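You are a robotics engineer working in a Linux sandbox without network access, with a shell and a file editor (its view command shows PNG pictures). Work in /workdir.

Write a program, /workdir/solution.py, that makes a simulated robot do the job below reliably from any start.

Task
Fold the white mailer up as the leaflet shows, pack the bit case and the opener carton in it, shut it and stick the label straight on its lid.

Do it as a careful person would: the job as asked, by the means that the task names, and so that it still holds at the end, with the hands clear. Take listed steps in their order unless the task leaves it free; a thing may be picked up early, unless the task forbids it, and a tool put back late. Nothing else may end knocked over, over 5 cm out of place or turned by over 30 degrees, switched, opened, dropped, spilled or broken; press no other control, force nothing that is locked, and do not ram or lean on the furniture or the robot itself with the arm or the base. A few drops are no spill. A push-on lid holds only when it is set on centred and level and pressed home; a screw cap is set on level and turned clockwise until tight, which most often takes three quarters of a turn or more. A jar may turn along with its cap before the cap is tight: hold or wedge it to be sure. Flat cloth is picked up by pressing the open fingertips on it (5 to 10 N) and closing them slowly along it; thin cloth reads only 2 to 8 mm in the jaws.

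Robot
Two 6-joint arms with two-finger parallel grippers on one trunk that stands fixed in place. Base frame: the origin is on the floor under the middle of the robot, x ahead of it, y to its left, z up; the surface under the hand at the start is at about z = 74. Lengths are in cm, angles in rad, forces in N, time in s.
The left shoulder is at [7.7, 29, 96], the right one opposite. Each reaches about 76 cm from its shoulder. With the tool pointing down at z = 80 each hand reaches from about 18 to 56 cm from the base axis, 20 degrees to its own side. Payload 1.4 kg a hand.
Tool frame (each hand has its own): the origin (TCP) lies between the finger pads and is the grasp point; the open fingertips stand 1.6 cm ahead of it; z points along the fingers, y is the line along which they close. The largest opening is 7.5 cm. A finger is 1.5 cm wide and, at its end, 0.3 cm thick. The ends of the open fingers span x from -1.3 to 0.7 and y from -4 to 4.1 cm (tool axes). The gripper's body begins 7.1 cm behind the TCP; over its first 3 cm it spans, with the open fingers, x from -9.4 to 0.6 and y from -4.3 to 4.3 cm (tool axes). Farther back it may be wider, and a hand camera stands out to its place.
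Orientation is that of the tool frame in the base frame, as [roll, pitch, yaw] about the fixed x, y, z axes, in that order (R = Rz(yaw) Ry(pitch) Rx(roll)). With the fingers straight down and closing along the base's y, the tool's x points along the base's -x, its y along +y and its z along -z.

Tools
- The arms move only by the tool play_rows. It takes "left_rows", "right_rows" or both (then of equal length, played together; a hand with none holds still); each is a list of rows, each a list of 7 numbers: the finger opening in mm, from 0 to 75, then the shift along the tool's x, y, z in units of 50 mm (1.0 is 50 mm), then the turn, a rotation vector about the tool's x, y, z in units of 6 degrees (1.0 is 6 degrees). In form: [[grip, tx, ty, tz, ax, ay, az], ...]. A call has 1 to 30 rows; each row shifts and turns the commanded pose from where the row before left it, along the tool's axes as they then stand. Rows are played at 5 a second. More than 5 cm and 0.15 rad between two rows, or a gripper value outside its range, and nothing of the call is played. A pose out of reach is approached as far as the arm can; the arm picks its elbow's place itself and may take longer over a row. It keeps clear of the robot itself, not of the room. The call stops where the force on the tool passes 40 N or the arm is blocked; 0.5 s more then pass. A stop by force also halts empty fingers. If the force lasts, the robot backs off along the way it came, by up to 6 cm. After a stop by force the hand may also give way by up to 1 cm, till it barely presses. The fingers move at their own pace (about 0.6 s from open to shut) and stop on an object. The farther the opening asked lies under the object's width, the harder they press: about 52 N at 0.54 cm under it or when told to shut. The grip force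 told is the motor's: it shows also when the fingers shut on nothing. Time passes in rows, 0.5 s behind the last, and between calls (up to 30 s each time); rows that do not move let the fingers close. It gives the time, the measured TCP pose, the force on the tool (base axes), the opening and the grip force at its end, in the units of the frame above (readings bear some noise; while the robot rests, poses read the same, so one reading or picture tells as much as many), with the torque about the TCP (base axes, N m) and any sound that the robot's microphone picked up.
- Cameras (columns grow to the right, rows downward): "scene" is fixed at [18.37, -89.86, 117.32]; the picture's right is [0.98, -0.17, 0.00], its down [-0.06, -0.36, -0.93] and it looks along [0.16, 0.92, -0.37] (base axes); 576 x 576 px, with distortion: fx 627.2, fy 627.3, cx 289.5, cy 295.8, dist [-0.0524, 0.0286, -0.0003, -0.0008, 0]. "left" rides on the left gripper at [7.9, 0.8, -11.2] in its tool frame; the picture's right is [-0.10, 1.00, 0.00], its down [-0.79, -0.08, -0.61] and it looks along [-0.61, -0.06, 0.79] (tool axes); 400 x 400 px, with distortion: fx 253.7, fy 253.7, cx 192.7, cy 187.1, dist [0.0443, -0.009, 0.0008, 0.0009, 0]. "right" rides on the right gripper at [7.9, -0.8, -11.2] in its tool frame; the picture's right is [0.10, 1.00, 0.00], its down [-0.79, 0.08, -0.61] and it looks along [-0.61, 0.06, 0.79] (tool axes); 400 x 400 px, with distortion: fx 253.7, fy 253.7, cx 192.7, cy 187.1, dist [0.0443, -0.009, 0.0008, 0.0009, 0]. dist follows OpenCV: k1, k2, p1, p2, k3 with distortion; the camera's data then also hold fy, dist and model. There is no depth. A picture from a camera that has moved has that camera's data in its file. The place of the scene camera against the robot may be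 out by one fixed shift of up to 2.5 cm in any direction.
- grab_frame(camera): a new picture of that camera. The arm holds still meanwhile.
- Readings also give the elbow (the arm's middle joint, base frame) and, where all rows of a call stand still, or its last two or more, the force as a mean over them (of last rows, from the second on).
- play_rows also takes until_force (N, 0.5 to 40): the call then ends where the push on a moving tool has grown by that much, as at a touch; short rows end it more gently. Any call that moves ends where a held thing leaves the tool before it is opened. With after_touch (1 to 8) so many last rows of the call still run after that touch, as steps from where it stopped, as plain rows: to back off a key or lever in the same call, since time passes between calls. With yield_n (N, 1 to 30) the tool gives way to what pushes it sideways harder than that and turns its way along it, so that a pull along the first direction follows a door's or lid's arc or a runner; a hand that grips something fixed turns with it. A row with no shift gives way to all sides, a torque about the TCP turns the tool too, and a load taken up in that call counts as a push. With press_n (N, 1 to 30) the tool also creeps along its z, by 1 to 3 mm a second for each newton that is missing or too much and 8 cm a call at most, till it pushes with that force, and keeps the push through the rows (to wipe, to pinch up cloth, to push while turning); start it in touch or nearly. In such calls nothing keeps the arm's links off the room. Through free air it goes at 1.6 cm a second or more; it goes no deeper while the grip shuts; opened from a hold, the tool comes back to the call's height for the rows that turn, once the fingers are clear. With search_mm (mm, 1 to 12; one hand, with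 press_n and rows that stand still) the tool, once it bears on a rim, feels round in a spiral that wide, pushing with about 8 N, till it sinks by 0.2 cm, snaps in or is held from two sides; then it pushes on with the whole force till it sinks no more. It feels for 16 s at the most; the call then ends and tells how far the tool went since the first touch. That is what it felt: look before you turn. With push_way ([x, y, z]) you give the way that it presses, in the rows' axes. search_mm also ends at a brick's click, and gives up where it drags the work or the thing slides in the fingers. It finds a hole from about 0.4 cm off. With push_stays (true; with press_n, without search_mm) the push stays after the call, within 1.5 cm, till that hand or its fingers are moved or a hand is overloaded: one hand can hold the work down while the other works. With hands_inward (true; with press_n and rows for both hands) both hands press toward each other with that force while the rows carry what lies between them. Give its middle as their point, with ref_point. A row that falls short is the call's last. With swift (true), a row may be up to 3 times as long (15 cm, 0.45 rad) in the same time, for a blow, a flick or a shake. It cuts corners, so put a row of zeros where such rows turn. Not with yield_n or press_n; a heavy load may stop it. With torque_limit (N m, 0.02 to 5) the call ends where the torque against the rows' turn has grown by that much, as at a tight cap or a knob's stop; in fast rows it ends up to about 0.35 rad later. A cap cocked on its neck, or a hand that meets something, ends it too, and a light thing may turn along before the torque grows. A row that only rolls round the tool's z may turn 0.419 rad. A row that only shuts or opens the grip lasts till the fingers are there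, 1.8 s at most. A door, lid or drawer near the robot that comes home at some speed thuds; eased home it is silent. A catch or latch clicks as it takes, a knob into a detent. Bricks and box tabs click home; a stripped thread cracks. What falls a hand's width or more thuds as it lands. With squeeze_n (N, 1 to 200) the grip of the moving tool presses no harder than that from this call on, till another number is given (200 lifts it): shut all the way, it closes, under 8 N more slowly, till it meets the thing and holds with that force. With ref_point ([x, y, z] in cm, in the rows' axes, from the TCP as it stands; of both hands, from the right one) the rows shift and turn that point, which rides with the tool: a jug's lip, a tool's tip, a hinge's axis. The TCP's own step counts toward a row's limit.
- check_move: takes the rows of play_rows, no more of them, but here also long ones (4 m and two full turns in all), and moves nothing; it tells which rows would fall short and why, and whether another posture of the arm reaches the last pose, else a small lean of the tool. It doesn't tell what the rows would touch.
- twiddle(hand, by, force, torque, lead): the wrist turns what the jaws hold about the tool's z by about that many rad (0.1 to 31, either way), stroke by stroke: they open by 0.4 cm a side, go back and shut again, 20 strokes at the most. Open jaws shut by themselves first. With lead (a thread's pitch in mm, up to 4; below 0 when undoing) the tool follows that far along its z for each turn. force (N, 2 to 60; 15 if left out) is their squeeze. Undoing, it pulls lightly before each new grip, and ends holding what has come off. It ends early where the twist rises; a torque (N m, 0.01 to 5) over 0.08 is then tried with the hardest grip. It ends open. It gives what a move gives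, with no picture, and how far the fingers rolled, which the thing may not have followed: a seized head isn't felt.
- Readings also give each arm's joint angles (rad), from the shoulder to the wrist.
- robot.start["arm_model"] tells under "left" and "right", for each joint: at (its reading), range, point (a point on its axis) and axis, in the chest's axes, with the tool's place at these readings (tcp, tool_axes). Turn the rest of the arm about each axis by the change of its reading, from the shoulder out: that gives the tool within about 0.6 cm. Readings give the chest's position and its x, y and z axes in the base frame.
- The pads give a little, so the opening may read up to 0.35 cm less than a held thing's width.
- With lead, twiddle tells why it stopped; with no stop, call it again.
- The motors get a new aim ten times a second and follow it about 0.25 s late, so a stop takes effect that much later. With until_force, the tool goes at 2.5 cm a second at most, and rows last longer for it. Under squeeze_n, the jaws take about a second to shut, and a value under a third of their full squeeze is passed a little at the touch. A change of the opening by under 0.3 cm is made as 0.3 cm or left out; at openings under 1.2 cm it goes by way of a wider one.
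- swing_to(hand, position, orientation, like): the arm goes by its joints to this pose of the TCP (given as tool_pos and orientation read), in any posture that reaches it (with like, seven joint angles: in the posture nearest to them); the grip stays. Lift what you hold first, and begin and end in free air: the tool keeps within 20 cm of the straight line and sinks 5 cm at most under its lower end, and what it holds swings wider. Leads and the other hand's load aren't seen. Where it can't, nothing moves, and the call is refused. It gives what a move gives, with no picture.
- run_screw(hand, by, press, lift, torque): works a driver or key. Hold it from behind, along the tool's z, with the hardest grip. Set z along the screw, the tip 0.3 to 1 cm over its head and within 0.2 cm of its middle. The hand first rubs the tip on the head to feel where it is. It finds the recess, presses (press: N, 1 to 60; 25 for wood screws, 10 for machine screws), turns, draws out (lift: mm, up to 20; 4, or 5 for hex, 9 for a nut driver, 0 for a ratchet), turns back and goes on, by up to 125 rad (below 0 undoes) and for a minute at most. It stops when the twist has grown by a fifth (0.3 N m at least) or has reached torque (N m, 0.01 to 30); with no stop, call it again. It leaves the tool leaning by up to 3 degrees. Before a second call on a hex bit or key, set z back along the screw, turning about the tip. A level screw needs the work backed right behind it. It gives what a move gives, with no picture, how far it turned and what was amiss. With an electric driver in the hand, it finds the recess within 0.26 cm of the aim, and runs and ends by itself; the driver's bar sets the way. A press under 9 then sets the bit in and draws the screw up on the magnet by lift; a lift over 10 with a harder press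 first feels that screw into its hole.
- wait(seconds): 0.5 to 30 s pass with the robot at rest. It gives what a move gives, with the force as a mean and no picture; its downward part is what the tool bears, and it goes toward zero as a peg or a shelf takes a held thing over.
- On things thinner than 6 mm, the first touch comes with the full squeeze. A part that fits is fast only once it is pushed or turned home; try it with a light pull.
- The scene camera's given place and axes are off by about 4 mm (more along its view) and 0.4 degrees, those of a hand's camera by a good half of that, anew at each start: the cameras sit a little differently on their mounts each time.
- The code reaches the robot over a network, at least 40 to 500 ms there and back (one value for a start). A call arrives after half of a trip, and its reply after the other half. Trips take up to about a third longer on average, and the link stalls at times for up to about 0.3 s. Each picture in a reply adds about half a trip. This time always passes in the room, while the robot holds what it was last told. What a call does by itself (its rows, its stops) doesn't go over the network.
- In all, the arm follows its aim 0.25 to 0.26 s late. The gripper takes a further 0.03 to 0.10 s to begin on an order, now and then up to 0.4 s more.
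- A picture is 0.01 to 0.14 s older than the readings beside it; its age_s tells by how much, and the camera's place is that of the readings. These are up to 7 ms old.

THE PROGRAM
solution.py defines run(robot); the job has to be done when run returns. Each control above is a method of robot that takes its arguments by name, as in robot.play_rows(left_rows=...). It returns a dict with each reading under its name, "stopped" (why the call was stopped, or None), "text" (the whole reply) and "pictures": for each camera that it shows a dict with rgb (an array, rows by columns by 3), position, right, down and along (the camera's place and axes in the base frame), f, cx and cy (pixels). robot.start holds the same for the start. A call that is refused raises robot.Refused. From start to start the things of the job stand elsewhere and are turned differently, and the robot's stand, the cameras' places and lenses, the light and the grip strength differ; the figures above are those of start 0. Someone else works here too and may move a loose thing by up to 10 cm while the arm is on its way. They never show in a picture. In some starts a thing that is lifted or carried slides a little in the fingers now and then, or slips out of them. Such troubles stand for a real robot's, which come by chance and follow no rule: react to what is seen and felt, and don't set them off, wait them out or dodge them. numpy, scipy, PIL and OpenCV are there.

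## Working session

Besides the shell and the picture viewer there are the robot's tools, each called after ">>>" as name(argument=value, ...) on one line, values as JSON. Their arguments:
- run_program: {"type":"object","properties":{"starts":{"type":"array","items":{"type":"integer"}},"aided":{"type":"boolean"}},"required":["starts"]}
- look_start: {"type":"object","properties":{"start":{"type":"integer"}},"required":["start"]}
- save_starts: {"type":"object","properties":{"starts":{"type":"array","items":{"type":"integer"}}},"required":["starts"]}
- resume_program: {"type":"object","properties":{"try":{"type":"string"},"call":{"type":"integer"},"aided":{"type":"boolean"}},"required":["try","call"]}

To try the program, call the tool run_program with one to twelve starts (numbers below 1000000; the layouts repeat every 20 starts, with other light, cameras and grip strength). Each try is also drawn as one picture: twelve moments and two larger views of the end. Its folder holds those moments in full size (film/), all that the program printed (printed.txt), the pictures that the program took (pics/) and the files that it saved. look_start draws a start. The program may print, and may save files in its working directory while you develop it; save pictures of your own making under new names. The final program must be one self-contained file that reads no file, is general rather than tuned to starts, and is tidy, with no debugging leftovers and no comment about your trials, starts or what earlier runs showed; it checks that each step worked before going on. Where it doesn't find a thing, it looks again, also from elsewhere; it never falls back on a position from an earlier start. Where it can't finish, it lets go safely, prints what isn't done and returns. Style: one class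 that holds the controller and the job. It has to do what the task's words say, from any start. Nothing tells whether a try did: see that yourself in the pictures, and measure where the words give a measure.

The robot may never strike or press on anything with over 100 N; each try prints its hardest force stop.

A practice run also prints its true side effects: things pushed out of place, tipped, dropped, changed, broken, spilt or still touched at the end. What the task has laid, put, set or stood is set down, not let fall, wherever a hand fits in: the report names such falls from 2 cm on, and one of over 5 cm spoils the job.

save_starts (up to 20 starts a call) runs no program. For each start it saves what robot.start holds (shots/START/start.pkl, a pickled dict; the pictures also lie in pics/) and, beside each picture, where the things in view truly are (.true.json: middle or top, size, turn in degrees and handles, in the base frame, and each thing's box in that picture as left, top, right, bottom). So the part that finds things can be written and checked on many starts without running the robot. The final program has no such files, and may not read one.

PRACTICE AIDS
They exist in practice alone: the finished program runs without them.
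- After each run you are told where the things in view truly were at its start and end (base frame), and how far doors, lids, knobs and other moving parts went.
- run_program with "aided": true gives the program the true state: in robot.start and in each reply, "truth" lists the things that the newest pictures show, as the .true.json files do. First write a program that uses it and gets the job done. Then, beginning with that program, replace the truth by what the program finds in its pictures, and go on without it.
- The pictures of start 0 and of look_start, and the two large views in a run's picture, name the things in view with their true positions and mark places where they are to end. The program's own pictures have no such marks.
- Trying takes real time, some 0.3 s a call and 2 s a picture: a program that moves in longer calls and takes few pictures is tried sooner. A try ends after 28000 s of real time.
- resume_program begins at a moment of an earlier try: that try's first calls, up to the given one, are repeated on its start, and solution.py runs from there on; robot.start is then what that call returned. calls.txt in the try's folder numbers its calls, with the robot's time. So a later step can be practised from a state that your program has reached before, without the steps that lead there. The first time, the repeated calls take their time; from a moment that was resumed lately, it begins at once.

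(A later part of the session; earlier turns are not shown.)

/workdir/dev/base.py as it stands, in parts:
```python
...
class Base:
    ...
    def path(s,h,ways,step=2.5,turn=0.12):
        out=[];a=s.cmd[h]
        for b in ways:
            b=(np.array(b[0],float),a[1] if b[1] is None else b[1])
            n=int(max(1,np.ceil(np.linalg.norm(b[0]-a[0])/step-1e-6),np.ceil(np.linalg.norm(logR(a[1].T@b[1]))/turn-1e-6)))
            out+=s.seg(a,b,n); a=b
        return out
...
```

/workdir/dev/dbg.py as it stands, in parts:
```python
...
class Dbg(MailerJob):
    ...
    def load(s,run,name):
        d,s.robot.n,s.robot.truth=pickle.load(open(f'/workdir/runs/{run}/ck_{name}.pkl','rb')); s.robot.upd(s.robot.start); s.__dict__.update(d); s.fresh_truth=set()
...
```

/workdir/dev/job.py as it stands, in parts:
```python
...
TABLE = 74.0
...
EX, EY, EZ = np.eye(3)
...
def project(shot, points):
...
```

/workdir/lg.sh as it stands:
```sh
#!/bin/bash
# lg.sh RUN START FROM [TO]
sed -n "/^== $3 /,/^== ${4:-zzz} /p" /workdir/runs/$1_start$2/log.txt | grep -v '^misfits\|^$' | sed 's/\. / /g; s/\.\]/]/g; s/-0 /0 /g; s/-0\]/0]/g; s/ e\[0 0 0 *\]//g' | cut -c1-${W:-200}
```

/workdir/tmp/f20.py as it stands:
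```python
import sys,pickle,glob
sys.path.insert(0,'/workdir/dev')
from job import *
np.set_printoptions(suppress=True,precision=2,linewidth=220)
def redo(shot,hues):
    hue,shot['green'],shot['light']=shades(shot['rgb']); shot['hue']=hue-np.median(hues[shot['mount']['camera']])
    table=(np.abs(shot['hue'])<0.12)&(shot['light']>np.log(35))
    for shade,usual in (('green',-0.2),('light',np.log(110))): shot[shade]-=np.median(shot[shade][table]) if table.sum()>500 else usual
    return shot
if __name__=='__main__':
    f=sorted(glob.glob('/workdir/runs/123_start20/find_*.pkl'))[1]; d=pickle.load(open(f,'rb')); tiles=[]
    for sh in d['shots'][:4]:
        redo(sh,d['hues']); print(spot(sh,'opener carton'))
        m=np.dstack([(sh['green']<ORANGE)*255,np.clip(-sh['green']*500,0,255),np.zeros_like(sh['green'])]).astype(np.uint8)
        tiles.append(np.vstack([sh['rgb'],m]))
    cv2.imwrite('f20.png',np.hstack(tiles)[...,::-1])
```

View /workdir/tmp/hold_view.png

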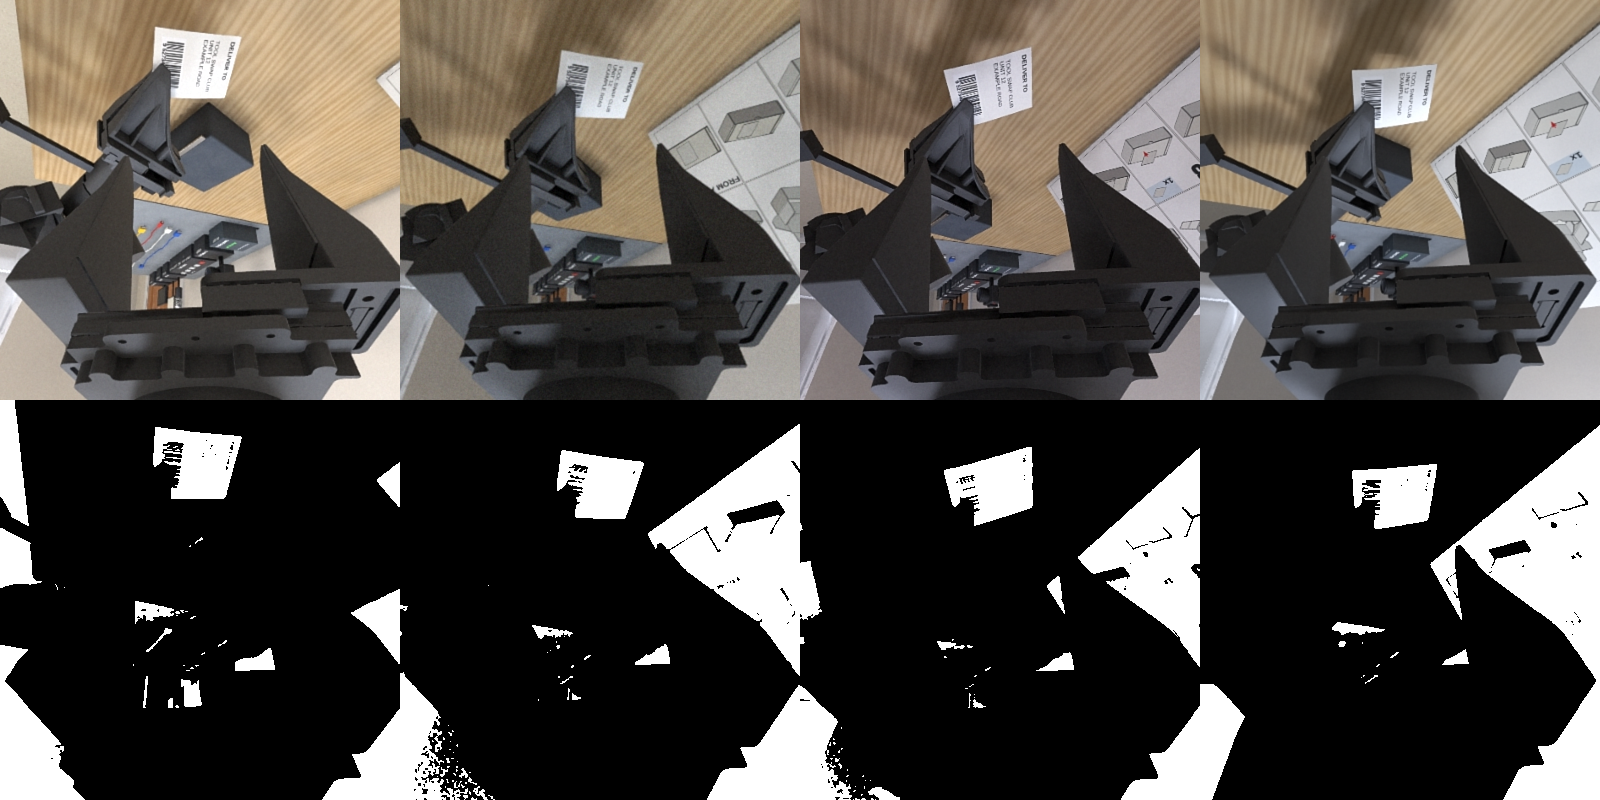

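```bash
cd /workdir && W=220 ./lg.sh 124 32 label | head -14;  W=220 ./lg.sh 124 37 label | head -8; grep -E "^(left|right) " runs/124_start32/log.txt; cd tmp; cat > hold2.py <<'E'
import sys,pickle,glob
sys.path.insert(0,'/workdir/dev')
from f20 import *
tiles=[]
for f in sorted(glob.glob('/workdir/runs/12[34]_start*/hold_*.pkl')):
    d=pickle.load(open(f,'rb')); sh=d['shots'][0]
    p,R=d['tips']['right']; px=project(sh,p+TABLE*EZ)
    im=cv2.resize(sh['rgb'][:160,100:280].copy(),None,fx=1.5,fy=1.5); cv2.circle(im,tuple(int(v) for v in (px-(100,0))*1.5),3,(255,0,0),-1); cv2.putText(im,f.split('/')[3],(5,230),0,.6,(255,255,0),2)
    tiles.append(im); print(f.split('/')[3],px,sh['eye'],np.degrees(sh['mount']['joints']).round())
while len(tiles)%5: tiles.append(tiles[0]*0)
cv2.imwrite('hold_view.png',np.vstack([np.hstack(tiles[i:i+5]) for i in range(0,len(tiles),5)])[...,::-1])
E
python3 hold2.py
```

```text
== label call 424
425 [709] measure_hold:1788 R[-4.3 -18.7 11.2] e[0.1 0 0.2] F[-1 -1 2] o0.03 
426 [712] measure_hold:1792 L[-2.9 -14.6 21.6] F[-2 3 -1] o7.45  !! out of reach left hand out of reach, approached as far as the arm can: row 13 (row 13: the arm can't take that pose from this posture; short by
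428 [716] measure_hold:1797 L[-1.7 21.9 15.6] e[-0.7 0.9 0.6] F[2 1 2] o7.45 
HOLD [-2.5  0  50 ] [-2.3 -2.3 52.2] pictures 1 true skew 49.2 [42.7, -8.8, 84.5] 22 [40.1 -8.9 11.2]
431 LOOK lay_label:1804 [39.4 10.1 15.3] w0.08 275/323 ERR [0.1 -0.1 0.1] Lwing-9 Rwing-4
432 [719] lay_label:1805 R[-1.9 -4 14.3] e[-0.5 0 -0.1] F[-3 -2 3] o0.03 
433 [723] lay_label:1807 R[-2.2 -4 7.7] e[0.1 0.1 0.5] F[-3 -2 5] o0.03 | box[0   0.2 -0.1]
434 [726] lay_label:1808 L[2.8 -1.4 9 ] e[0 0.3 0.2] F[-3 2 1] o0.0 
435 [728] lay_label:1809 L[2.8 -1.3 6.7] e[0 0.4 -0.2] F[-3 2 5] o0.0 
436 [730] lay_label:1811 R[-1.9 -4 8.3] e[0.2 0 0.6] F[3 -1 -3] o1.22 
437 [732] lay_label:1813 R[-5.2 -4.1 8.4] e[0 0 0.1] F[1 -1 -4] o1.22 
438 [733] lay_label:1814 R[-4.9 -4 11.9] e[0.2 0 0.2] F[3 -1 -4] o1.22 
439 [738] stick_label:1820 R[-1.2 -21 14.8] e[-0.2 0 -0.2] F[0 0 -2] o7.51 
== label call 452
453 [746] measure_hold:1788 R[-1.2 -18.8 10.9] e[0.1 -0.1 -0.1] F[0 0 3] o0.02 
454 [749] measure_hold:1792 L[-0.7 -15 21.4] e[-0.4 0 -0.2] F[-5 6 -3] o7.49 
456 [753] measure_hold:1797 L[-1.3 21.3 15.1] e[-0.3 0.3 0.1] F[1 0 0] o7.49 
HOLD [-2.5  0  55 ] [-2.2 -0.5 55 ] pictures 1 true skew 53.7 [42.5, -9.0, 84.4] 21 [40.1 -9.1 10.9]
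459 LOOK lay_label:1804 [38.5 9.7 8.3] w0.07 222/298 ERR [0 0.1 0.1] Lwing-6 Rwing-7
460 [757] lay_label:1805 R[-1.3 -2.2 14.3] e[-0.2 0.1 -0.1] F[0 0 -2] o0.02 
461 [761] lay_label:1807 R[-1.8 -2 8.6] e[0.4 0.3 1.5] F[-3 -4 9] o0.02 | box[0.2 0.1 0.5]
left [-0.2  0.3  0.2  6.1  0.   1. ] [-1.4 -0.4 -0.1  0.7 -0.7  0.   0.   0.   0.1 -0.2 -0.2 -0.   1.   0.1 -0.3  0.4  0.2 -0.3]
right [ 0.1 -0.1  0.  -1.6  0.2  1.8] [-0.6  0.3 -0.3  0.1 -0.3 -0.   0.   0.  -0.1 -0.6  0.2  0.  -0.6 -0.1 -0.   0.9  0.3 -0.1]
left [-0.2  0.3  0.4  5.9  0.2  0.9] [-1.5 -0.3  0.3  0.7 -0.7  0.   0.  -0.1 -0.1  0.2 -0.6 -0.   0.9  0.   0.   0.1  0.3 -0.2]
right [ 0.  -0.2  0.3 -1.8  0.3  1.8] [-0.6  0.3 -0.4 -0.2 -0.7 -0.   0.   0.1 -0.1 -1.   0.3  0.  -0.5 -0.1  0.2  1.2  0.8 -0.1]
123_start21 [173.09 106.71] [ 34.82   6.42 104.59] [ 43.  45.  44.  76.  84. -15.]
123_start22 [175.39 111.34] [ 34.45   6.38 104.44] [ 44.  40.  52.  71.  82. -18.]
123_start23 [173.98 109.88] [ 34.63   6.86 104.76] [ 42.  38.  55.  69.  80. -15.]
123_start24 [173.39 103.76] [ 35.06   5.87 104.43] [ 45.  42.  49.  69.  83. -15.]
123_start25 [170.27  98.36] [ 35.21   5.4  104.81] [ 45.  42.  48.  68.  81. -14.]
123_start28 [169.6  107.58] [ 35.35   6.38 104.44] [ 42.  43.  48.  74.  82. -12.]
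123_start29 [174.48 115.75] [ 34.23   6.96 104.16] [ 45.  37.  58.  66.  85. -13.]
124_start30 [171.67 110.99] [ 34.93   6.64 104.44] [ 44.  39.  54.  66.  83. -17.]
124_start32 [167.34  92.74] [ 35.34   5.98 104.73] [ 46.  54.  18.  80.  83. -14.]
124_start33 [170.15 109.23] [ 34.88   6.38 104.3 ] [ 42.  37.  58.  65.  79. -14.]
124_start34 [168.87  99.46] [ 34.76   5.94 105.1 ] [ 43.  42.  48.  73.  82. -14.]
124_start35 [173.45 109.74] [ 34.67   6.33 104.21] [ 45.  37.  56.  65.  84. -13.]
124_start37 [173.78  93.99] [ 35.03   5.35 104.96] [ 46.  43.  44.  70.  85. -13.]
124_start39 [175.82 115.73] [ 34.03   7.23 104.7 ] [ 46.  35.  60.  63.  86. -12.]
124_start40 [179.26 115.46] [ 34.36   6.1  103.97] [ 44.  38.  56.  66.  81. -16.]
124_start46 [169.35 102.21] [ 34.95   5.94 104.7 ] [ 45.  39.  53.  66.  84. -11.]
124_start47 [170.   104.43] [ 34.99   6.05 104.63] [ 47.  40.  51.  66.  86. -13.]
124_start51 [173.04 103.52] [ 35.06   5.99 104.53] [ 43.  42.  49.  71.  82. -15.]
```

View /workdir/tmp/hold_view.png

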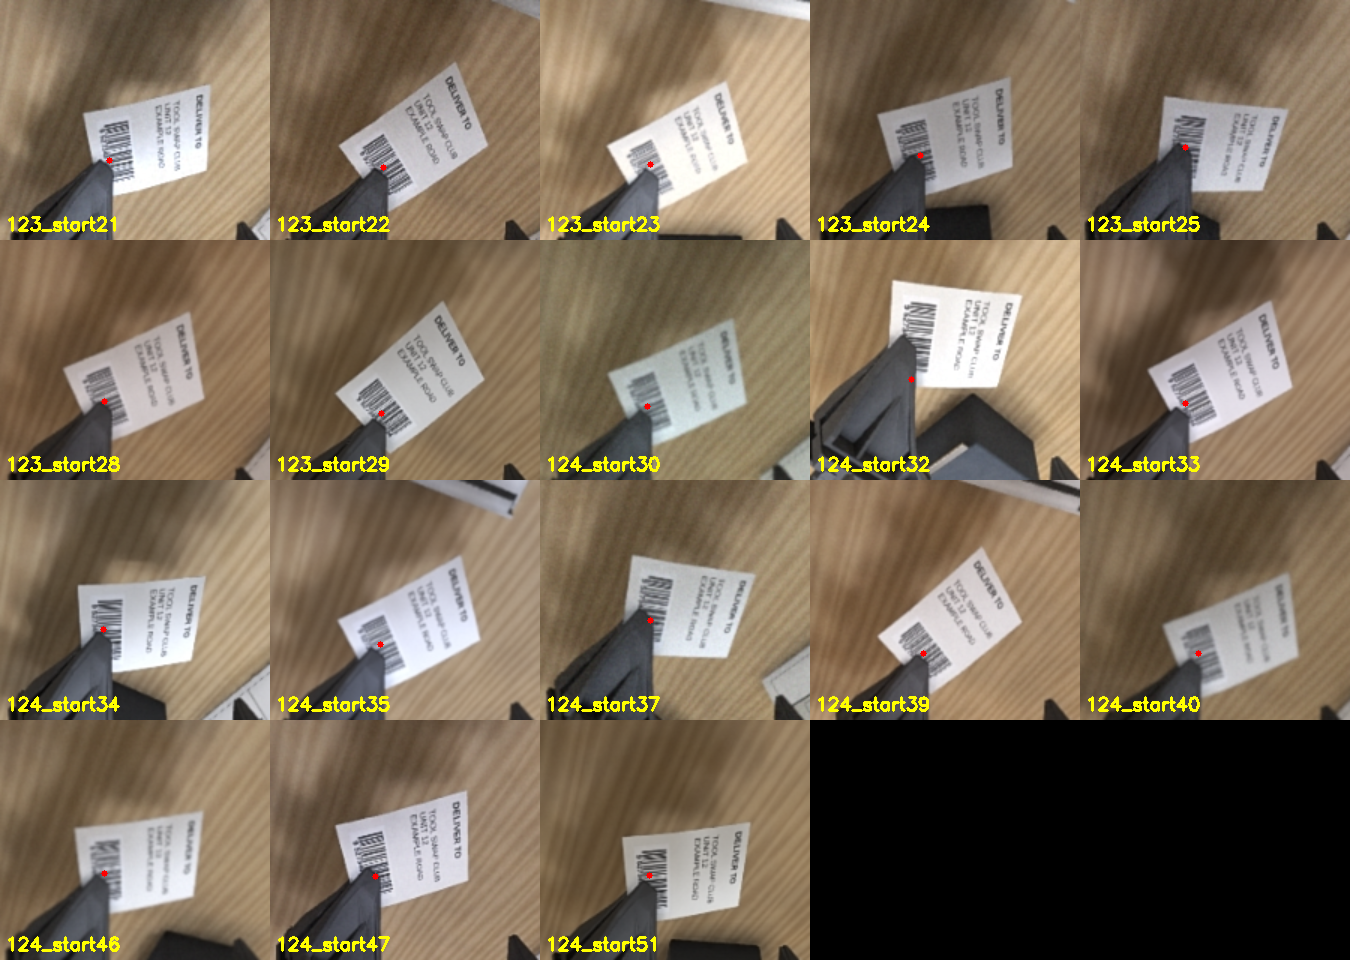

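```bash
cd /workdir && W=210 ./lg.sh 124 34 wings peel | sed 's/ e\[[^]]*\]//g' | head -150
```

```text
== wings call 435
436 [672] stand_box:1615 L[-1 21.1 15 ] F[0 0 -1] o7.5 R[-1.1 -21 15.2] F[-6 -1 -1] o7.49 
439 LOOK stand_box:1617 [39.3 9.5 6.3] tuck68 w0.09 231/323 off0.5 ERR [0.1 0.3 -0.1] tuck+6 Lwing+5 Louter-6 Router-4
440 [677] crease_wings:1670 L[8.8 11.7 11.6] F[0 2 2] o7.5 R[8.8 -11.7 11.4] F[1 -1 2] o7.49 | box[-0.1 -0.3  0.1]
441 [678] crease_wings:1672 L[8.5 9.7 11.5] F[2 1 -4] o7.5 R[8.7 -9.6 11.3] F[3 0 -2] o7.49 
442 [680] crease_wings:1673 L[8.4 9.5 11.6] F[1 0 -1] o0.21 R[8.5 -9.4 11.6] F[-1 0 2] o0.21 | lid -30 Lwing 33 Rwing 35 b[-0.1  0.6  1.3 -0.3] o[-0.1  1.1  3.1 -0.3] box[-0.5  
443 [684] crease_wings:1675 L[8.3 7.5 12 ] F[-1 7 2] o0.21 R[8.5 -9.3 11.7] F[2 -1 0] o0.21 | Lwing 119 Rwing 39 box[-0.2  0.4  1.2]
444 [688] crease_wings:1676 
445 [692] crease_wings:1677 L[8.5 9.4 11.8] F[0 -1 3] o0.21 R[8.4 -6.8 12 ] F[-6 -6 1] o0.21 | Lwing 43 Rwing 120 box[-0.1  0.2  1.5]
446 [696] crease_wings:1679 
447 [699] crease_wings:1680 L[8.4 8.8 12.1] F[4 -1 -3] o0.21 R[8.4 -8.8 12.1] F[2 1 4] o0.21 | lid -26 Lwing 63 Rwing 66 b[0   0.7  1.6  0.3] o[ 0   1.1  3.4 -0.7] box[-0.1  0.2  
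448 [700] crease_wings:1682 L[8.1 8.8 11.8] F[3 0 -2] o3.0 R[8.2 -8.9 11.8] F[-3 -1 0] o3.0 | lid -28 b[-0.1  0.6  1.2  0.1] o[-0.1  1   3.1  0.1]
449 [702] crease_wings:1683 L[3.3 14.6 15.4] F[-3 0 0] o3.0 R[3.3 -14.7 15.2] F[0 -1 2] o3.0 
452 LOOK fold_wings:1717 [39.3 9.8 6.6] Rwing65 w0.06 139/203 ERR [0 0 -0.5] tuck+4 Louter-6 Router-4
453 [705] swing_lid:1694 L[8.1 12.1 10.9] F[-5 -2 2] o5.49 R[8.3 -12.1 10.7] F[-6 1 0] o5.49 | box[0  0   0.5]
454 [707] swing_lid:1695 L[8.2 6.9 10.6] F[-5 0 1] o5.51 R[8.2 -6.7 10.9] F[-4 -3 1] o5.51 | lid -32 Lwing 117 Rwing 116
455 [708] swing_lid:1697 L[7.9 6.2 10.7] F[5 4 -1] o3.5 R[8.1 -6.1 10.8] F[7 -2 -1] o3.51 | lid -29 Lwing 134 Rwing 124 box[0.1 0.4 0.5]
456 [709] swing_lid:1697 L[8.2 5.5 10.6] F[0 3 0] o2.81 R[8.5 -5.5 10.6] F[-5 -5 1] o2.83 | lid -28 Lwing 152 Rwing 134 box[0.3 0.7 1 ]
457 [710] swing_lid:1697 L[8.7 5.1 10.5] F[-3 2 1] o2.24 R[8.8 -5 10.4] F[4 -1 1] o2.32 | Lwing 162 Rwing 150 o[-0.4  1.1  3.1  0.5] box[0.3 0.8 0.1]
458 [712] swing_lid:1699 L[6.6 4.9 11.1] F[3 1 -2] o2.17 R[6.6 -4.9 11 ] F[2 -1 -2] o2.03 | lid -3 tuck 61 Lwing 163 Rwing 154 box[0.1 0.8 0.1]
459 [715] swing_lid:1699 L[4.1 4.7 10.7] F[-1 0 -3] o1.75 R[4.2 -4.6 10.6] F[0 0 -1] o1.56 | lid 21 tuck 57 Rwing 160 box[-0.4  0.7  0.5]
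460 [716] swing_lid:1699 L[2.2 4.5 9.7] F[0 2 3] o1.37 R[2.3 -4.4 9.5] F[-1 -3 1] o1.46 | back 86 lid 43 Lwing 170 Rwing 162
461 [721] swing_lid:1700 
462 [723] swing_lid:1701 L[3 10 10.4] F[-2 -2 2] o3.95 R[3.1 -9.9 10.1] F[1 0 -2] o3.95 | lid 19 Lwing 100 Rwing 93 box[-0.2  1   1.6]
463 [724] swing_lid:1703 L[2.9 11 15.2] F[1 0 -3] o3.95 R[3.2 -10.9 14.9] F[0 1 -3] o3.95 
464 [728] swing_lid:1705 L[-0.9 20.9 15 ] F[-3 0 -2] o7.47 R[-0.9 -20.8 15 ] F[1 0 -2] o7.47 
467 LOOK swing_lid:1706 [38.9 11.1 7.8] tuck58 w0.11 195/280 off1.0 ERR [-0.1 0.3 -0.5] Lwing-5 Louter-6 Router-4
!!!! FAIL fold the wings the opener carton has slid under a wing ['fold_wings:1720']
469 [730] back_out:1026 L[-0.3 19.6 15.1] F[1 1 0] o7.47 | b[-0.4  0.7  1.2 0 ] box[ 0  -0.3  0.5]
470 [731] back_out:1026 R[-1.1 -22.1 15 ] F[-1 -1 -2] o7.47 
471 [733] review:1891 L[-1 21 15] F[3 0 0] o7.47 R[-1 -21 15.2] F[-4 -1 0] o7.47 
474 LOOK review:1892 [38.9 11.1 7.9] Rwing98 w0.12 213/301 off1.1 ERR [0 0.4 -0.3] Lwing-5 Louter-6 Rwing+5 Router-4
475 [736] swing_lid:1694 L[4 11.9 10.8] F[-1 0 2] o5.45 R[4.1 -11.8 10.8] F[-1 0 1] o5.45 
476 [738] swing_lid:1695 L[4.1 6.4 10.8] F[3 2 -2] o5.45 R[4.1 -6.5 10.8] F[-3 -2 2] o5.45 | Lwing 118 Rwing 128
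477 [740] swing_lid:1697 L[3.5 5.8 10.5] F[2 2 -1] o3.15 R[3.6 -5.9 10.5] F[2 -2 2] o2.89 | Lwing 127 Rwing 137 box[ 0.2 -0.3  0.3]
478 [741] swing_lid:1697 L[3.8 5.3 10.7] F[-2 1 0] o2.38 R[3.8 -5.3 10.7] F[-3 -3 2] o2.39 | Lwing 142 Rwing 149
479 [742] swing_lid:1697 L[4.2 4.8 10.8] F[-1 2 2] o1.69 R[4.2 -4.8 10.8] F[-3 -2 2] o1.71 | lid 17 Lwing 156 Rwing 161 box[ 0.4 -0.4  0.3]
480 [744] swing_lid:1699 L[5.9 4.9 11.2] F[-4 0 2] o2.09 R[5.9 -4.8 11.2] F[-6 -2 1] o2.03 | lid 2 box[ 0.6 -0.3 -0.8]
481 [745] swing_lid:1699 L[7.4 4.9 11.1] F[-1 -1 0] o2.11 R[7.5 -4.9 11.1] F[-5 -1 2] o2.03 | lid -14 tuck 55 Lwing 159 Rwing 163
482 [747] swing_lid:1699 L[8.8 4.8 10.5] F[-5 -3 2] o2.11 R[9.1 -4.9 10.4] F[-7 0 1] o2.05 | lid -24 tuck 51 b[-0.5  0.7  1.6 -0.4] o[-0.4  1.1  3.5 -0.4] box[ 0.8 -0.3 -0.3]t3
483 [752] swing_lid:1700 | box[ 0.8 -0.3 -0.3]t3
484 [754] swing_lid:1701 L[6.9 10.5 11.2] F[-1 -1 0] o4.01 R[7 -10.5 11 ] F[4 1 -2] o4.05 | lid -3 Lwing 100 Rwing 95 b[-0.6  0.6  1.2  0.3] o[-0.7  1   3.1  0.3] box[ 2.2 -0.7  1
485 [755] swing_lid:1703 L[6.9 11.4 16.2] F[2 2 -2] o4.01 R[7.1 -11.5 15.9] F[-1 1 -3] o4.05 
486 [757] swing_lid:1705 L[-1 21 15.1] F[4 2 1] o7.5 R[-0.8 -20.9 15 ] F[3 0 0] o7.5 
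489 LOOK swing_lid:1706 [41 11.1 9.1] lid-1 tuck60 Rwing98 w0.12 210/320 off0.7 ERR [-0.2 0.3 0.2] tuck+9 Louter-6 Router-4
490 [760] stand_box:1615 L[-1.1 21 15 ] F[-4 -1 0] o7.5 R[-1.1 -21.1 15.2] F[-3 -1 -1] o7.5 | box[ 0.2 -0.4 -0.2]
493 LOOK stand_box:1617 [41.1 10.9 9 ] w0.12 208/331 off0.7 ERR [0 0.1 0.1] tuck+9 Louter-6 Rwing+4 Router-4
494 [764] swing_lid:1694 L[5.7 12.2 11.2] F[0 0 1] o5.49 R[5.5 -11.9 11.2] F[1 -1 1] o5.49 | box[0  -0.1 -0.1]
495 [766] swing_lid:1695 L[5.8 6.7 11.1] F[1 1 -2] o5.49 R[5.5 -6.6 11.3] F[-5 -2 1] o5.49 | Lwing 121 Rwing 125
496 [767] swing_lid:1697 L[5.2 6 11.2] F[3 2 -1] o3.4 R[5.2 -6 11.1] F[5 -1 -1] o3.4 | Lwing 131 Rwing 134
497 [768] swing_lid:1697 L[5.7 5.4 11.2] F[-3 1 2] o2.7 R[5.6 -5.3 11.3] F[-4 -4 1] o2.72 | Lwing 145 Rwing 148 box[ 0.2 -0.1 -0.8]
498 [770] swing_lid:1697 L[6.2 5 11.2] F[-3 1 2] o2.11 R[6 -4.8 11.2] F[-4 -2 2] o2.13 | Lwing 158 Rwing 160
499 [772] swing_lid:1699 L[4.8 5 10.9] F[4 2 -1] o1.61 R[4.3 -4.6 10.9] F[4 1 -3] o1.79 | lid 12 Lwing 162 box[ 0.1  0  -1.9]
500 [773] swing_lid:1699 L[3.3 4.8 10.3] F[2 3 0] o1.52 R[3 -4.6 10.3] F[2 -1 -1] o1.5 | lid 27 Lwing 160 Rwing 162
501 [775] swing_lid:1699 L[2.3 4.8 9.6] F[0 3 3] o1.54 R[2 -4.5 9.4] F[0 -2 3] o1.5 | back 90 lid 41 Lwing 163 Rwing 164 box[ 0  0  -0.8]
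502 [779] swing_lid:1700 
503 [781] swing_lid:1701 L[2.9 10.2 10.2] F[-2 -2 2] o4.03 R[2.8 -10 10.1] F[-2 1 -1] o4.01 | lid 16 Lwing 100 Rwing 96 box[ 0.2 -0.3 -2.6]
504 [783] swing_lid:1703 L[2.9 11.3 15 ] F[1 0 -2] o4.03 R[2.8 -10.9 15.1] F[4 -1 -3] o4.01 
505 [786] swing_lid:1705 L[-0.9 20.8 15.1] F[3 1 0] o7.5 R[-1 -21 15.1] F[-3 -1 -1] o7.5 
508 LOOK swing_lid:1706 [41.2 11 6.9] tuck53 w0.13 191/260 off0.6 ERR [-0.1 0.4 0.4] Lwing-5 Louter-6 Router-4
== shut call 508
509 [791] lower_lid:1726 L[5.9 1.3 14.8] F[5 -1 0] o0.0 R[1.8 -5.2 19.6] F[-8 -3 -1] o0.0 | box[ 0.1 -0.4 -0.4]
510 [794] lower_lid:1729 R[-1.6 -1 15.4] F[5 3 2] o0.0 | lid 33 tuck 61
511 [796] lower_lid:1731 L[1.6 1.1 13.2] F[6 0 1] o0.0 
512 [798] lower_lid:1732 L[0.4 1 12.2] F[5 0 1] o0.0 R[-2.9 -1.1 14 ] F[3 1 0] o0.0 | lid 43
513 [802] lower_lid:1734 L[0.3 1 12.1] F[4 0 0] o0.0 R[-4.1 -1.1 9.5] F[-6 -2 2] o0.0 | back 91 lid 45 tuck 110 b[-0.9  0.6  1.2  0.1] box[ 0.3 -0.4  0.2]
514 [803] lower_lid:1738 L[0.1 1.1 11.8] F[4 0 2] o0.0 R[-4 -1.2 9 ] F[-5 -2 1] o0.0 | lid 48 tuck 111
515 [804] lower_lid:1738 L[-0.4 1.1 11.4] F[5 0 3] o0.0 R[-4.1 -1.2 8.3] F[-2 0 3] o0.0 | lid 52
516 [805] lower_lid:1738 L[-0.9 1 10.7] F[6 1 1] o0.0 R[-4.2 -1.3 7.8] F[-2 1 2] o0.0 | lid 58
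517 [806] lower_lid:1738 L[-1.2 1.1 10.4] F[3 1 4] o0.0 R[-4.4 -1.4 7.6] F[0 0 0] o0.0 | lid 61 tuck 109
518 [807] lower_lid:1738 L[-1.5 1.1 9.9] F[0 1 4] o0.0 R[-4.7 -1.3 7.3] F[1 1 -1] o0.0 | lid 65 tuck 105 Lwing 95 o[-0.9  1.3  4.4 -2.4]
519 [810] lower_lid:1740 R[-7 -7.7 12.5] F[3 2 -1] o0.0 
520 [813] shut:1750 L[-1.3 0 8 ] F[0 1 26] o0.0 | lid 70 Lwing 88 Linner 102 o[-1.1  2.1  4.6 -6.4]
521 [819] shut:1751 | tuck 103 b[-0.9  0.2  1.2 -0.4]
522 [823] shut:1753 L[-0.5 1.4 12.3] F[-4 1 0] o0.0 | box[-0.9 -0.3  3.1]
523 [825] shut:1755 L[-2.4 21.2 14.7] F[4 0 -1] o7.47 R[-0.6 -20.9 15.7] F[-4 -1 -1] o7.47 
526 LOOK shut:1756 [40.3 11 9.9] w0.08 183/268 ERR [0 0.3 -0.1] lid+22 tuck-15 Louter-6 Linner-4 Rwing-6 Router-4
!!!! FAIL shut the lid the lid does not shut ['shut:1757']
528 [828] back_out:1026 L[-0.9 21.3 14.7] F[-4 0 -2] o7.47 | box[0  -0.3  0.1]
529 [829] back_out:1031 L[-1.2 23.9 21 ] F[-1 -1 -2] o7.47 
530 [830] back_out:1026 R[-0.7 -21 15.8] F[0 1 -1] o7.47 
531 [831] review:1891 L[-1.2 21.3 15 ] F[3 0 0] o7.47 R[-0.8 -21.1 15.3] F[-4 0 0] o7.47 
534 LOOK review:1892 [40.4 10.9 9.9] w0.09 193/280 ERR [0 0.3 -0.1] lid+23 tuck-15 Louter-6 Linner-4 Rwing-6 Router-4
535 [836] shut:1749 L[-1.1 1 11 ] F[3 -1 -1] o0.0 
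536 [839] shut:1750 L[0 0.3 8 ] F[2 -1 16] o0.0 
537 [846] shut:1751 | lid 72
538 [849] shut:1753 L[1 1.1 13.1] F[-4 0 -1] o0.0 
539 [851] shut:1755 L[-1 20.9 15.1] F[4 0 0] o7.5 R[-0.9 -21.1 15.1] F[-3 1 0] o7.47 
542 LOOK shut:1756 [40.3 11 9.9] w0.09 185/270 ERR [0 0.3 -0.1] lid+21 tuck-14 Louter-6 Linner-4 Rwing-6 Router-4
!!!! FAIL shut the lid the lid does not shut ['shut:1757']
544 [854] back_out:1026 L[-1 20.8 15.2] F[0 0 -2] o7.5 
545 [854] back_out:1026 R[-0.8 -21.1 15.2] F[-4 0 -1] o7.47 
546 [856] review:1891 L[-1.1 21 15.1] F[4 0 1] o7.5 R[-0.9 -21 15.1] F[-3 0 0] o7.47 
549 LOOK review:1892 [40.3 11 9.9] w0.08 194/274 ERR [0 0.4 -0.1] lid+22 tuck-14 Louter-6 Linner-4 Rwing-6 Router-4
550 [860] shut:1749 L[-1.2 1.3 10.8] F[3 0 -1] o0.0 
551 [864] shut:1750 L[0 0.3 7.9] F[1 0 16] o0.0 
552 [870] shut:1751 | o[-1.2  2   4.3 -7.8]
553 [874] shut:1753 L[0.9 1.2 13.1] F[-3 0 0] o0.0 
554 [876] shut:1755 L[-0.8 20.9 15 ] F[4 0 0] o7.5 R[-1 -21.1 15 ] F[-3 0 0] o7.47 
557 LOOK shut:1756 [40.3 10.9 9.8] w0.09 187/278 ERR [0 0.3 -0.2] lid+20 tuck-14 Louter-6 Linner-4 Rwing-6 Router-4
!!!! FAIL shut the lid the lid does not shut ['shut:1757']
559 [878] back_out:1026 L[-0.8 21 15 ] F[-2 0 -1] o7.5 
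560 [880] back_out:1031 L[-1.9 23.9 21.3] F[-1 0 -2] o7.5 
561 [881] back_out:1026 R[-0.9 -21 15 ] F[-3 0 0] o7.47 
562 [882] back_out:1031 R[-2 -23.8 21.2] F[-2 0 -3] o7.47 
563 [884] review:1891 L[-1 21 15.2] F[-1 1 2] o7.5 R[-1.2 -20.9 15.2] F[1 1 2] o7.47 
566 LOOK review:1892 [40.3 11.1 10 ] w0.09 186/274 ERR [-0.1 0.4 -0.1] lid+20 tuck-14 Louter-6 Linner-4 Rwing-6 Router-4
567 [888] shut:1749 L[-1.2 1 11 ] F[4 -1 0] o0.0 
568 [891] shut:1750 L[-0.1 0.3 7.9] F[1 -1 17] o0.0 
569 [898] shut:1751 | lid 74
570 [901] shut:1753 L[1 1.1 13 ] F[-4 1 0] o0.0 
571 [904] shut:1755 L[-1 20.8 15 ] F[2 0 0] o7.45 R[-1 -21.1 15 ] F[0 0 1] o7.47 
574 LOOK shut:1756 [40.3 11.1 9.9] w0.08 185/269 ERR [-0.1 0.5 -0.1] lid+18 tuck-13 Louter-6 Linner-4 Rwing-6 Router-4
!!!! FAIL shut the lid the lid does not shut ['shut:1757']
576 [906] back_out:1026 L[-1 20.7 15 ] F[2 -1 -1] o7.45 | box[0  -0.5  0.1]
577 [907] back_out:1026 R[-1.1 -21.1 15 ] F[1 1 1] o7.47 
578 [908] review:1891 L[-1 21 14.9] F[-4 -1 -2] o7.45 R[-1.1 -20.9 14.9] F[2 0 1] o7.47 
581 LOOK review:1892 [40.3 11.1 10 ] w0.09 184/268 ERR [-0.1 0.5 0 ] lid+18 tuck-13 Louter-6 Linner-4 Rwing-6 Router-4
582 [912] shut:1749 L[-1 1.2 10.9] F[3 -1 0] o0.0 
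583 [916] shut:1750 L[-0.2 0.5 7.8] F[0 0 17] o0.0 | tuck 101
584 [922] shut:1751 | lid 76
585 [926] shut:1753 L[0.9 1.1 13 ] F[-5 0 0] o0.0 
586 [928] shut:1755 L[-1 21 15] F[4 0 0] o7.49 R[-0.9 -20.9 15 ] F[-4 -1 0] o7.47 
589 LOOK shut:1756 [40.3 11.1 10 ] w0.09 194/276 ERR [-0.1 0.4 0 ] lid+15 tuck-12 Louter-6 Linner-4 Rwing-6 Router-4
!!!! FAIL shut the lid the lid does not shut ['shut:1757']
591 [930] back_out:1026 L[-1 21 15] F[-2 -1 0] o7.49 | o[-1.2  1.7  4.1 -8.8]
592 [932] back_out:1031 L[-2.1 23.9 21.1] F[1 0 -2] o7.49 
593 [933] back_out:1026 R[-0.8 -20.9 14.9] F[-4 -1 -1] o7.47 
594 [934] back_out:1031 R[-1.9 -23.7 21.1] F[0 0 -3] o7.47 
595 [936] review:1891 L[-1 20.9 15.2] F[0 1 2] o7.49 R[-1 -20.9 15.3] F[0 0 2] o7.47 
598 LOOK review:1892 [40.2 11.1 10 ] w0.09 197/279 ERR [-0.1 0.4 0 ] lid+15 tuck-12 Louter-6 Linner-4 Rwing-6 Router-4
599 [940] shut:1749 L[-1 1.2 11 ] F[3 0 -1] o0.0 
600 [943] shut:1750 L[-0.1 0.6 7.6] F[0 0 17] o0.0 
601 [950] shut:1751 | lid 91 tuck 88 o[-1.2  1.3  3.1 -8.8]
602 [953] shut:1753 L[1.1 1.2 12.9] F[-4 0 -1] o0.0 
603 [955] shut:1755 L[-0.9 20.8 15 ] F[5 0 1] o7.5 R[-1 -20.9 15.1] F[0 0 1] o7.47 
606 LOOK shut:1756 [40.2 11.2 10.2] w0.10 229/323 ERR [0 0.5 0.1] Louter-6 Linner-4 Rwing-6 Router-4
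== peel call 606
```

```bash
cd /workdir && W=230 ./lg.sh 124 34 case wings | sed 's/ e\[[^]]*\]//g' | grep -E "LOOK|found|b\[|o\[|set_down|FAIL" | head -50; echo; W=230 ./lg.sh 124 33 carton shut | sed 's/ e\[[^]]*\]//g' | grep -E "LOOK|found|b\[|o\[|FAIL|swing_lid" | head -42
```

```text
376 LOOK stand_box:1624 [39.1 9.4 6.4] tuck63 w0.05 213/303 ERR [0 0.3 0 ] Lwing+4 Louter-6 Router-4
found bit case [ 28.3  39.2 -42.9] error [-0.28, -0.18] -0.1 pictures 1
!!!! FAIL pack the bit case the bit case has moved ['pack:1633', 'pick:1198', 'check:1191']
391 LOOK review:1892 [39.2 9.4 6.6] tuck71 w0.05 214/301 ERR [0 0.3 0.2] tuck+9 Louter-6 Router-4
395 LOOK stand_box:1617 [39.2 9.3 6.5] tuck68 w0.05 218/303 ERR [0 0.1 0 ] tuck+6 Louter-6 Router-4
found bit case [ 28.3  39.3 -43 ] error [-0.24, -0.14] -0.2 pictures 1
405 [629] pack:1635 L[0.4 0 9.8] F[-4 3 0] o4.77 | b[ 0.5  0.1  9.9 -0.3]
407 [632] set_down:1224 L[0.2 -0.2 1.9] F[0 0 2] o4.77 | b[0.3 0.1 2  0.7]
409 [633] set_down:1224 L[0.1 0.1 1.1] F[-1 -1 3] o4.77 | b[0.2 0.3 1.3 0.7]
410 [634] set_down:1225 L[0.1 0.2 1.1] F[-1 0 2] o5.78 
411 [636] set_down:1227 L[0.2 0.2 10 ] F[0 0 -3] o5.78 
417 LOOK stand_box:1617 [39.2 9.4 6.4] tuck71 w0.05 217/304 ERR [0 0.3 -0.1] tuck+9 Lwing+4 Louter-6 Router-4
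found opener carton [49  35.2  0 ] error [-0.07, -0.25] 0.8 pictures 1
427 [662] pack:1635 L[0.3 0 9.7] F[-5 2 0] o4.12 | o[ 0.5  0.6 10  -1.3]
429 [665] set_down:1224 L[0.1 0 3.7] F[1 1 0] o4.12 | o[ 0.4  0.7  4.1 -0.3]
431 [666] set_down:1224 L[0 0.1 2.8] F[0 2 4] o4.12 | o[ 0.2  0.7  3.2 -0.3]
432 [667] set_down:1225 L[0.1 0.1 2.7] F[-3 2 1] o5.13 
433 [668] set_down:1227 L[0.1 0.1 9.8] F[-1 2 -3] o5.13 

392 LOOK stand_box:1617 [39.1 9.2 6.7] lid-27 w0.04 208/288 ERR [0.1 0 -0.5] Router-6
found opener carton [50.9 35.2  0.8] error [0.03, -0.07] 0.2 pictures 1
402 [707] pack:1635 L[0.3 0.2 9.5] F[-5 2 -1] o4.13 | o[ 0.5  0.6  9.9 -0.5]
404 [710] set_down:1224 L[0 0.2 3.6] F[0 0 1] o4.13 | o[ 0.2  0.7  4  -0.5]
406 [712] set_down:1224 L[0.2 0.3 2.7] F[2 -1 3] o4.13 | o[ 0.3  0.6  3.1 -0.5]
414 LOOK stand_box:1617 [39.2 9.2 6.7] w0.07 224/286 off0.1 ERR [0.1 0 -0.5] Router-6
417 [727] crease_wings:1673 L[8.4 9.9 11.4] F[1 -1 0] o0.21 R[8.3 -9.4 11.8] F[0 0 2] o0.21 | Lwing 33 Rwing 34 o[ 0.4  0.8  3.1 -2 ] box[-0.1  0.8  2 ]
418 [732] crease_wings:1675 L[7.8 8.1 12 ] F[-2 8 0] o0.21 R[8.2 -9.3 12 ] F[0 -2 2] o0.21 | lid -25 Lwing 118 Rwing 42 b[ 0.3  0.8  1.6 -0.8] o[ 0.4  0.7  3.5 -1.8] box[-0.3  0.7  3.8]t2
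422 [747] crease_wings:1680 L[8.2 8.8 12.1] F[3 -1 -4] o0.21 R[8.2 -8.7 12.3] F[3 0 4] o0.21 | lid -18 Lwing 59 Rwing 70 b[ 0.6  0.8  2.2 -1.1] o[ 0.9  0.7  4  -2.1] box[-0.1 0   5 ]t7
423 [748] crease_wings:1682 L[8 8.9 12 ] F[2 -1 -1] o3.01 R[8.1 -8.8 12.1] F[0 0 1] o3.01 | lid -24 Rwing 67 b[ 0.6  0.9  1.2 -1.1] o[ 0.7  0.9  3.1 -2.1] box[0.3 0  3.1]
427 LOOK fold_wings:1717 [39.4 9.1 10 ] lid-23 Rwing67 w0.04 147/188 ERR [-0.1 -0.1 0.2] Router-6
428 [755] swing_lid:1694 L[8 12 10.9] F[-4 -2 2] o5.49 R[8.1 -12.1 11 ] F[-6 1 1] o5.49 | box[ 0.1  0.1 -0.2]
429 [757] swing_lid:1695 L[8 6.6 10.9] F[3 3 -2] o5.49 R[7.9 -6.8 11 ] F[-2 -2 1] o5.49 | lid -31 Lwing 120 Rwing 112
430 [758] swing_lid:1697 L[7.7 6.1 10.9] F[4 3 -1] o3.53 R[7.7 -6.2 10.9] F[6 -3 -1] o3.53 | lid -25 Lwing 135 Rwing 123
431 [759] swing_lid:1697 L[8.2 5.3 10.8] F[-5 0 2] o2.83 R[8.2 -5.6 10.7] F[-5 -3 2] o2.83 | lid -23 Lwing 155 Rwing 129 o[ 0.8  1.7  3.1 -2.1] box[0.1 0.1 0.8]
432 [761] swing_lid:1697 L[8.7 4.8 10.7] F[-4 3 1] o2.2 R[8.5 -5 10.4] F[-6 -2 1] o2.24 | tuck 57 Lwing 164 Rwing 150 box[ 0.1  0.1 -0.2]
433 [763] swing_lid:1699 L[6.4 4.7 11.2] F[4 2 0] o2.17 R[6.4 -4.9 10.9] F[6 0 -2] o1.96 | lid 0 tuck 55 Rwing 155 o[ 0.4  1.4  3.1 -1.6]
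434 [765] swing_lid:1699 L[4 4.7 10.6] F[2 0 1] o1.65 R[4.2 -4.7 10.6] F[1 0 -2] o1.44 | lid 23 tuck 53 Rwing 161 o[ 0   1.5  3.1 -1.1]
435 [766] swing_lid:1699 L[2.3 4.5 9.6] F[0 2 2] o1.36 R[2.3 -4.6 9.6] F[2 0 0] o1.44 | back 86 lid 44 Lwing 169
436 [771] swing_lid:1700 
437 [773] swing_lid:1701 L[3 10 10.1] F[-1 -1 0] o3.95 R[3.2 -10 10.2] F[-1 1 -2] o4.03 | lid 19 Lwing 100 Rwing 94 box[0.1 0.1 0.8]
438 [775] swing_lid:1703 L[3.1 10.8 15.1] F[0 -1 -2] o3.95 R[3.1 -10.9 15.1] F[0 1 -2] o4.03 
439 [778] swing_lid:1705 L[-0.9 21 15 ] F[0 0 -1] o7.46 R[-0.9 -21.1 15 ] F[1 0 0] o7.49 
442 LOOK swing_lid:1706 [38.9 10.1 10.7] back84 lid22 tuck54 Rwing98 w0.10 213/289 off1.0 ERR [0 0.3 -0.6] Lwing-5 Rwing+4 Router-6
!!!! FAIL fold the wings the opener carton has slid under a wing ['fold_wings:1720']
444 [782] back_out:1026 L[-0.3 20 15.1] F[-3 0 -1] o7.46 | o[ 0.6  1   3.1 -1.6] box[0  -0.3  0.6]
451 LOOK review:1892 [38.9 10.1 10.7] w0.11 242/311 off0.9 ERR [-0.1 0.3 -0.6] Lwing-5 Rwing+5 Router-6
452 [793] swing_lid:1694 L[4.3 11.6 10.6] F[-1 0 2] o5.46 R[4.2 -11.7 10.7] F[1 -1 2] o5.49 
453 [795] swing_lid:1695 L[4.3 6.3 10.8] F[-1 2 0] o5.46 R[4.3 -6.3 10.7] F[-1 -1 2] o5.49 | Lwing 125 Rwing 126
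454 [796] swing_lid:1697 L[3.6 5.8 10.5] F[3 2 -2] o3.15 R[3.7 -5.8 10.4] F[4 0 -2] o3.11 | Lwing 130 Rwing 133 box[ 0.3 -0.2 -0.2]
455 [798] swing_lid:1697 L[3.9 5.2 10.7] F[-2 3 0] o2.38 R[4 -5.1 10.6] F[-2 -1 2] o2.42 | Lwing 146 Rwing 149
456 [800] swing_lid:1697 L[4.3 4.8 10.7] F[-1 1 2] o1.68 R[4.4 -4.7 10.7] F[-4 -2 1] o1.68 | Lwing 159 Rwing 160 box[ 0.3 -0.1  0.3]
457 [802] swing_lid:1699 L[6 4.7 11.1] F[-3 0 2] o2.1 R[5.8 -4.7 11.1] F[3 0 -2] o2.1 | lid 8 Lwing 162 box[ 1  -0.1 -0.9]
458 [803] swing_lid:1699 L[7.8 4.7 10.9] F[-4 -1 2] o2.1 R[7.7 -4.8 11.1] F[-3 -1 2] o2.1 | lid -2 Lwing 164 Rwing 162 b[ 0.5  0.9  1.5 -0.9] box[ 1.4 0  -0.2]t3
459 [805] swing_lid:1699 L[9.1 4.8 10.4] F[-5 -2 2] o2.1 R[9 -4.8 10.6] F[-7 -2 2] o2.1 | lid -12 b[ 0.5  0.9  1.8 -0.9] o[ 0.9  1   3.6 -1.9] box[ 1.5 0  -0.2]t6
460 [810] swing_lid:1700 | box[ 1.5 0  -0.2]t6
461 [812] swing_lid:1701 L[7.2 10.5 11 ] F[1 -1 1] o3.99 R[7.2 -10.5 10.9] F[6 0 -2] o3.99 | lid -2 Lwing 100 Rwing 95 b[ 0.3  1   1.2 -0.4] o[ 0.5  0.9  3.1 -1.4] box[ 2.6  0.2 -1.6]
462 [814] swing_lid:1703 L[6.9 11.5 15.9] F[0 0 -3] o3.99 R[6.9 -11.5 15.8] F[1 0 -2] o3.99 | tuck 51
463 [816] swing_lid:1705 L[-0.8 20.8 14.9] F[2 0 1] o7.49 R[-0.9 -20.7 14.8] F[5 1 0] o7.49 
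466 LOOK swing_lid:1706 [41.4 10.8 8.4] lid-2 w0.10 212/292 off0.2 ERR [0 0 -0.6] Lwing-6 Router-6
470 LOOK stand_box:1617 [41.6 10.8 8.5] w0.10 224/312 off0.8 ERR [0.1 0 -0.6] Lwing-5 Router-6
471 [825] hold_by_side:1579 L[-0.6 8.9 8.2] F[-1 1 3] o3.5 | lid -6 tuck 84 b[ 0.4  0.9  1.6 -0.5] o[ 0.7  0.9  3.4 -1.5] box[-0.1 0   0.6]t4
```

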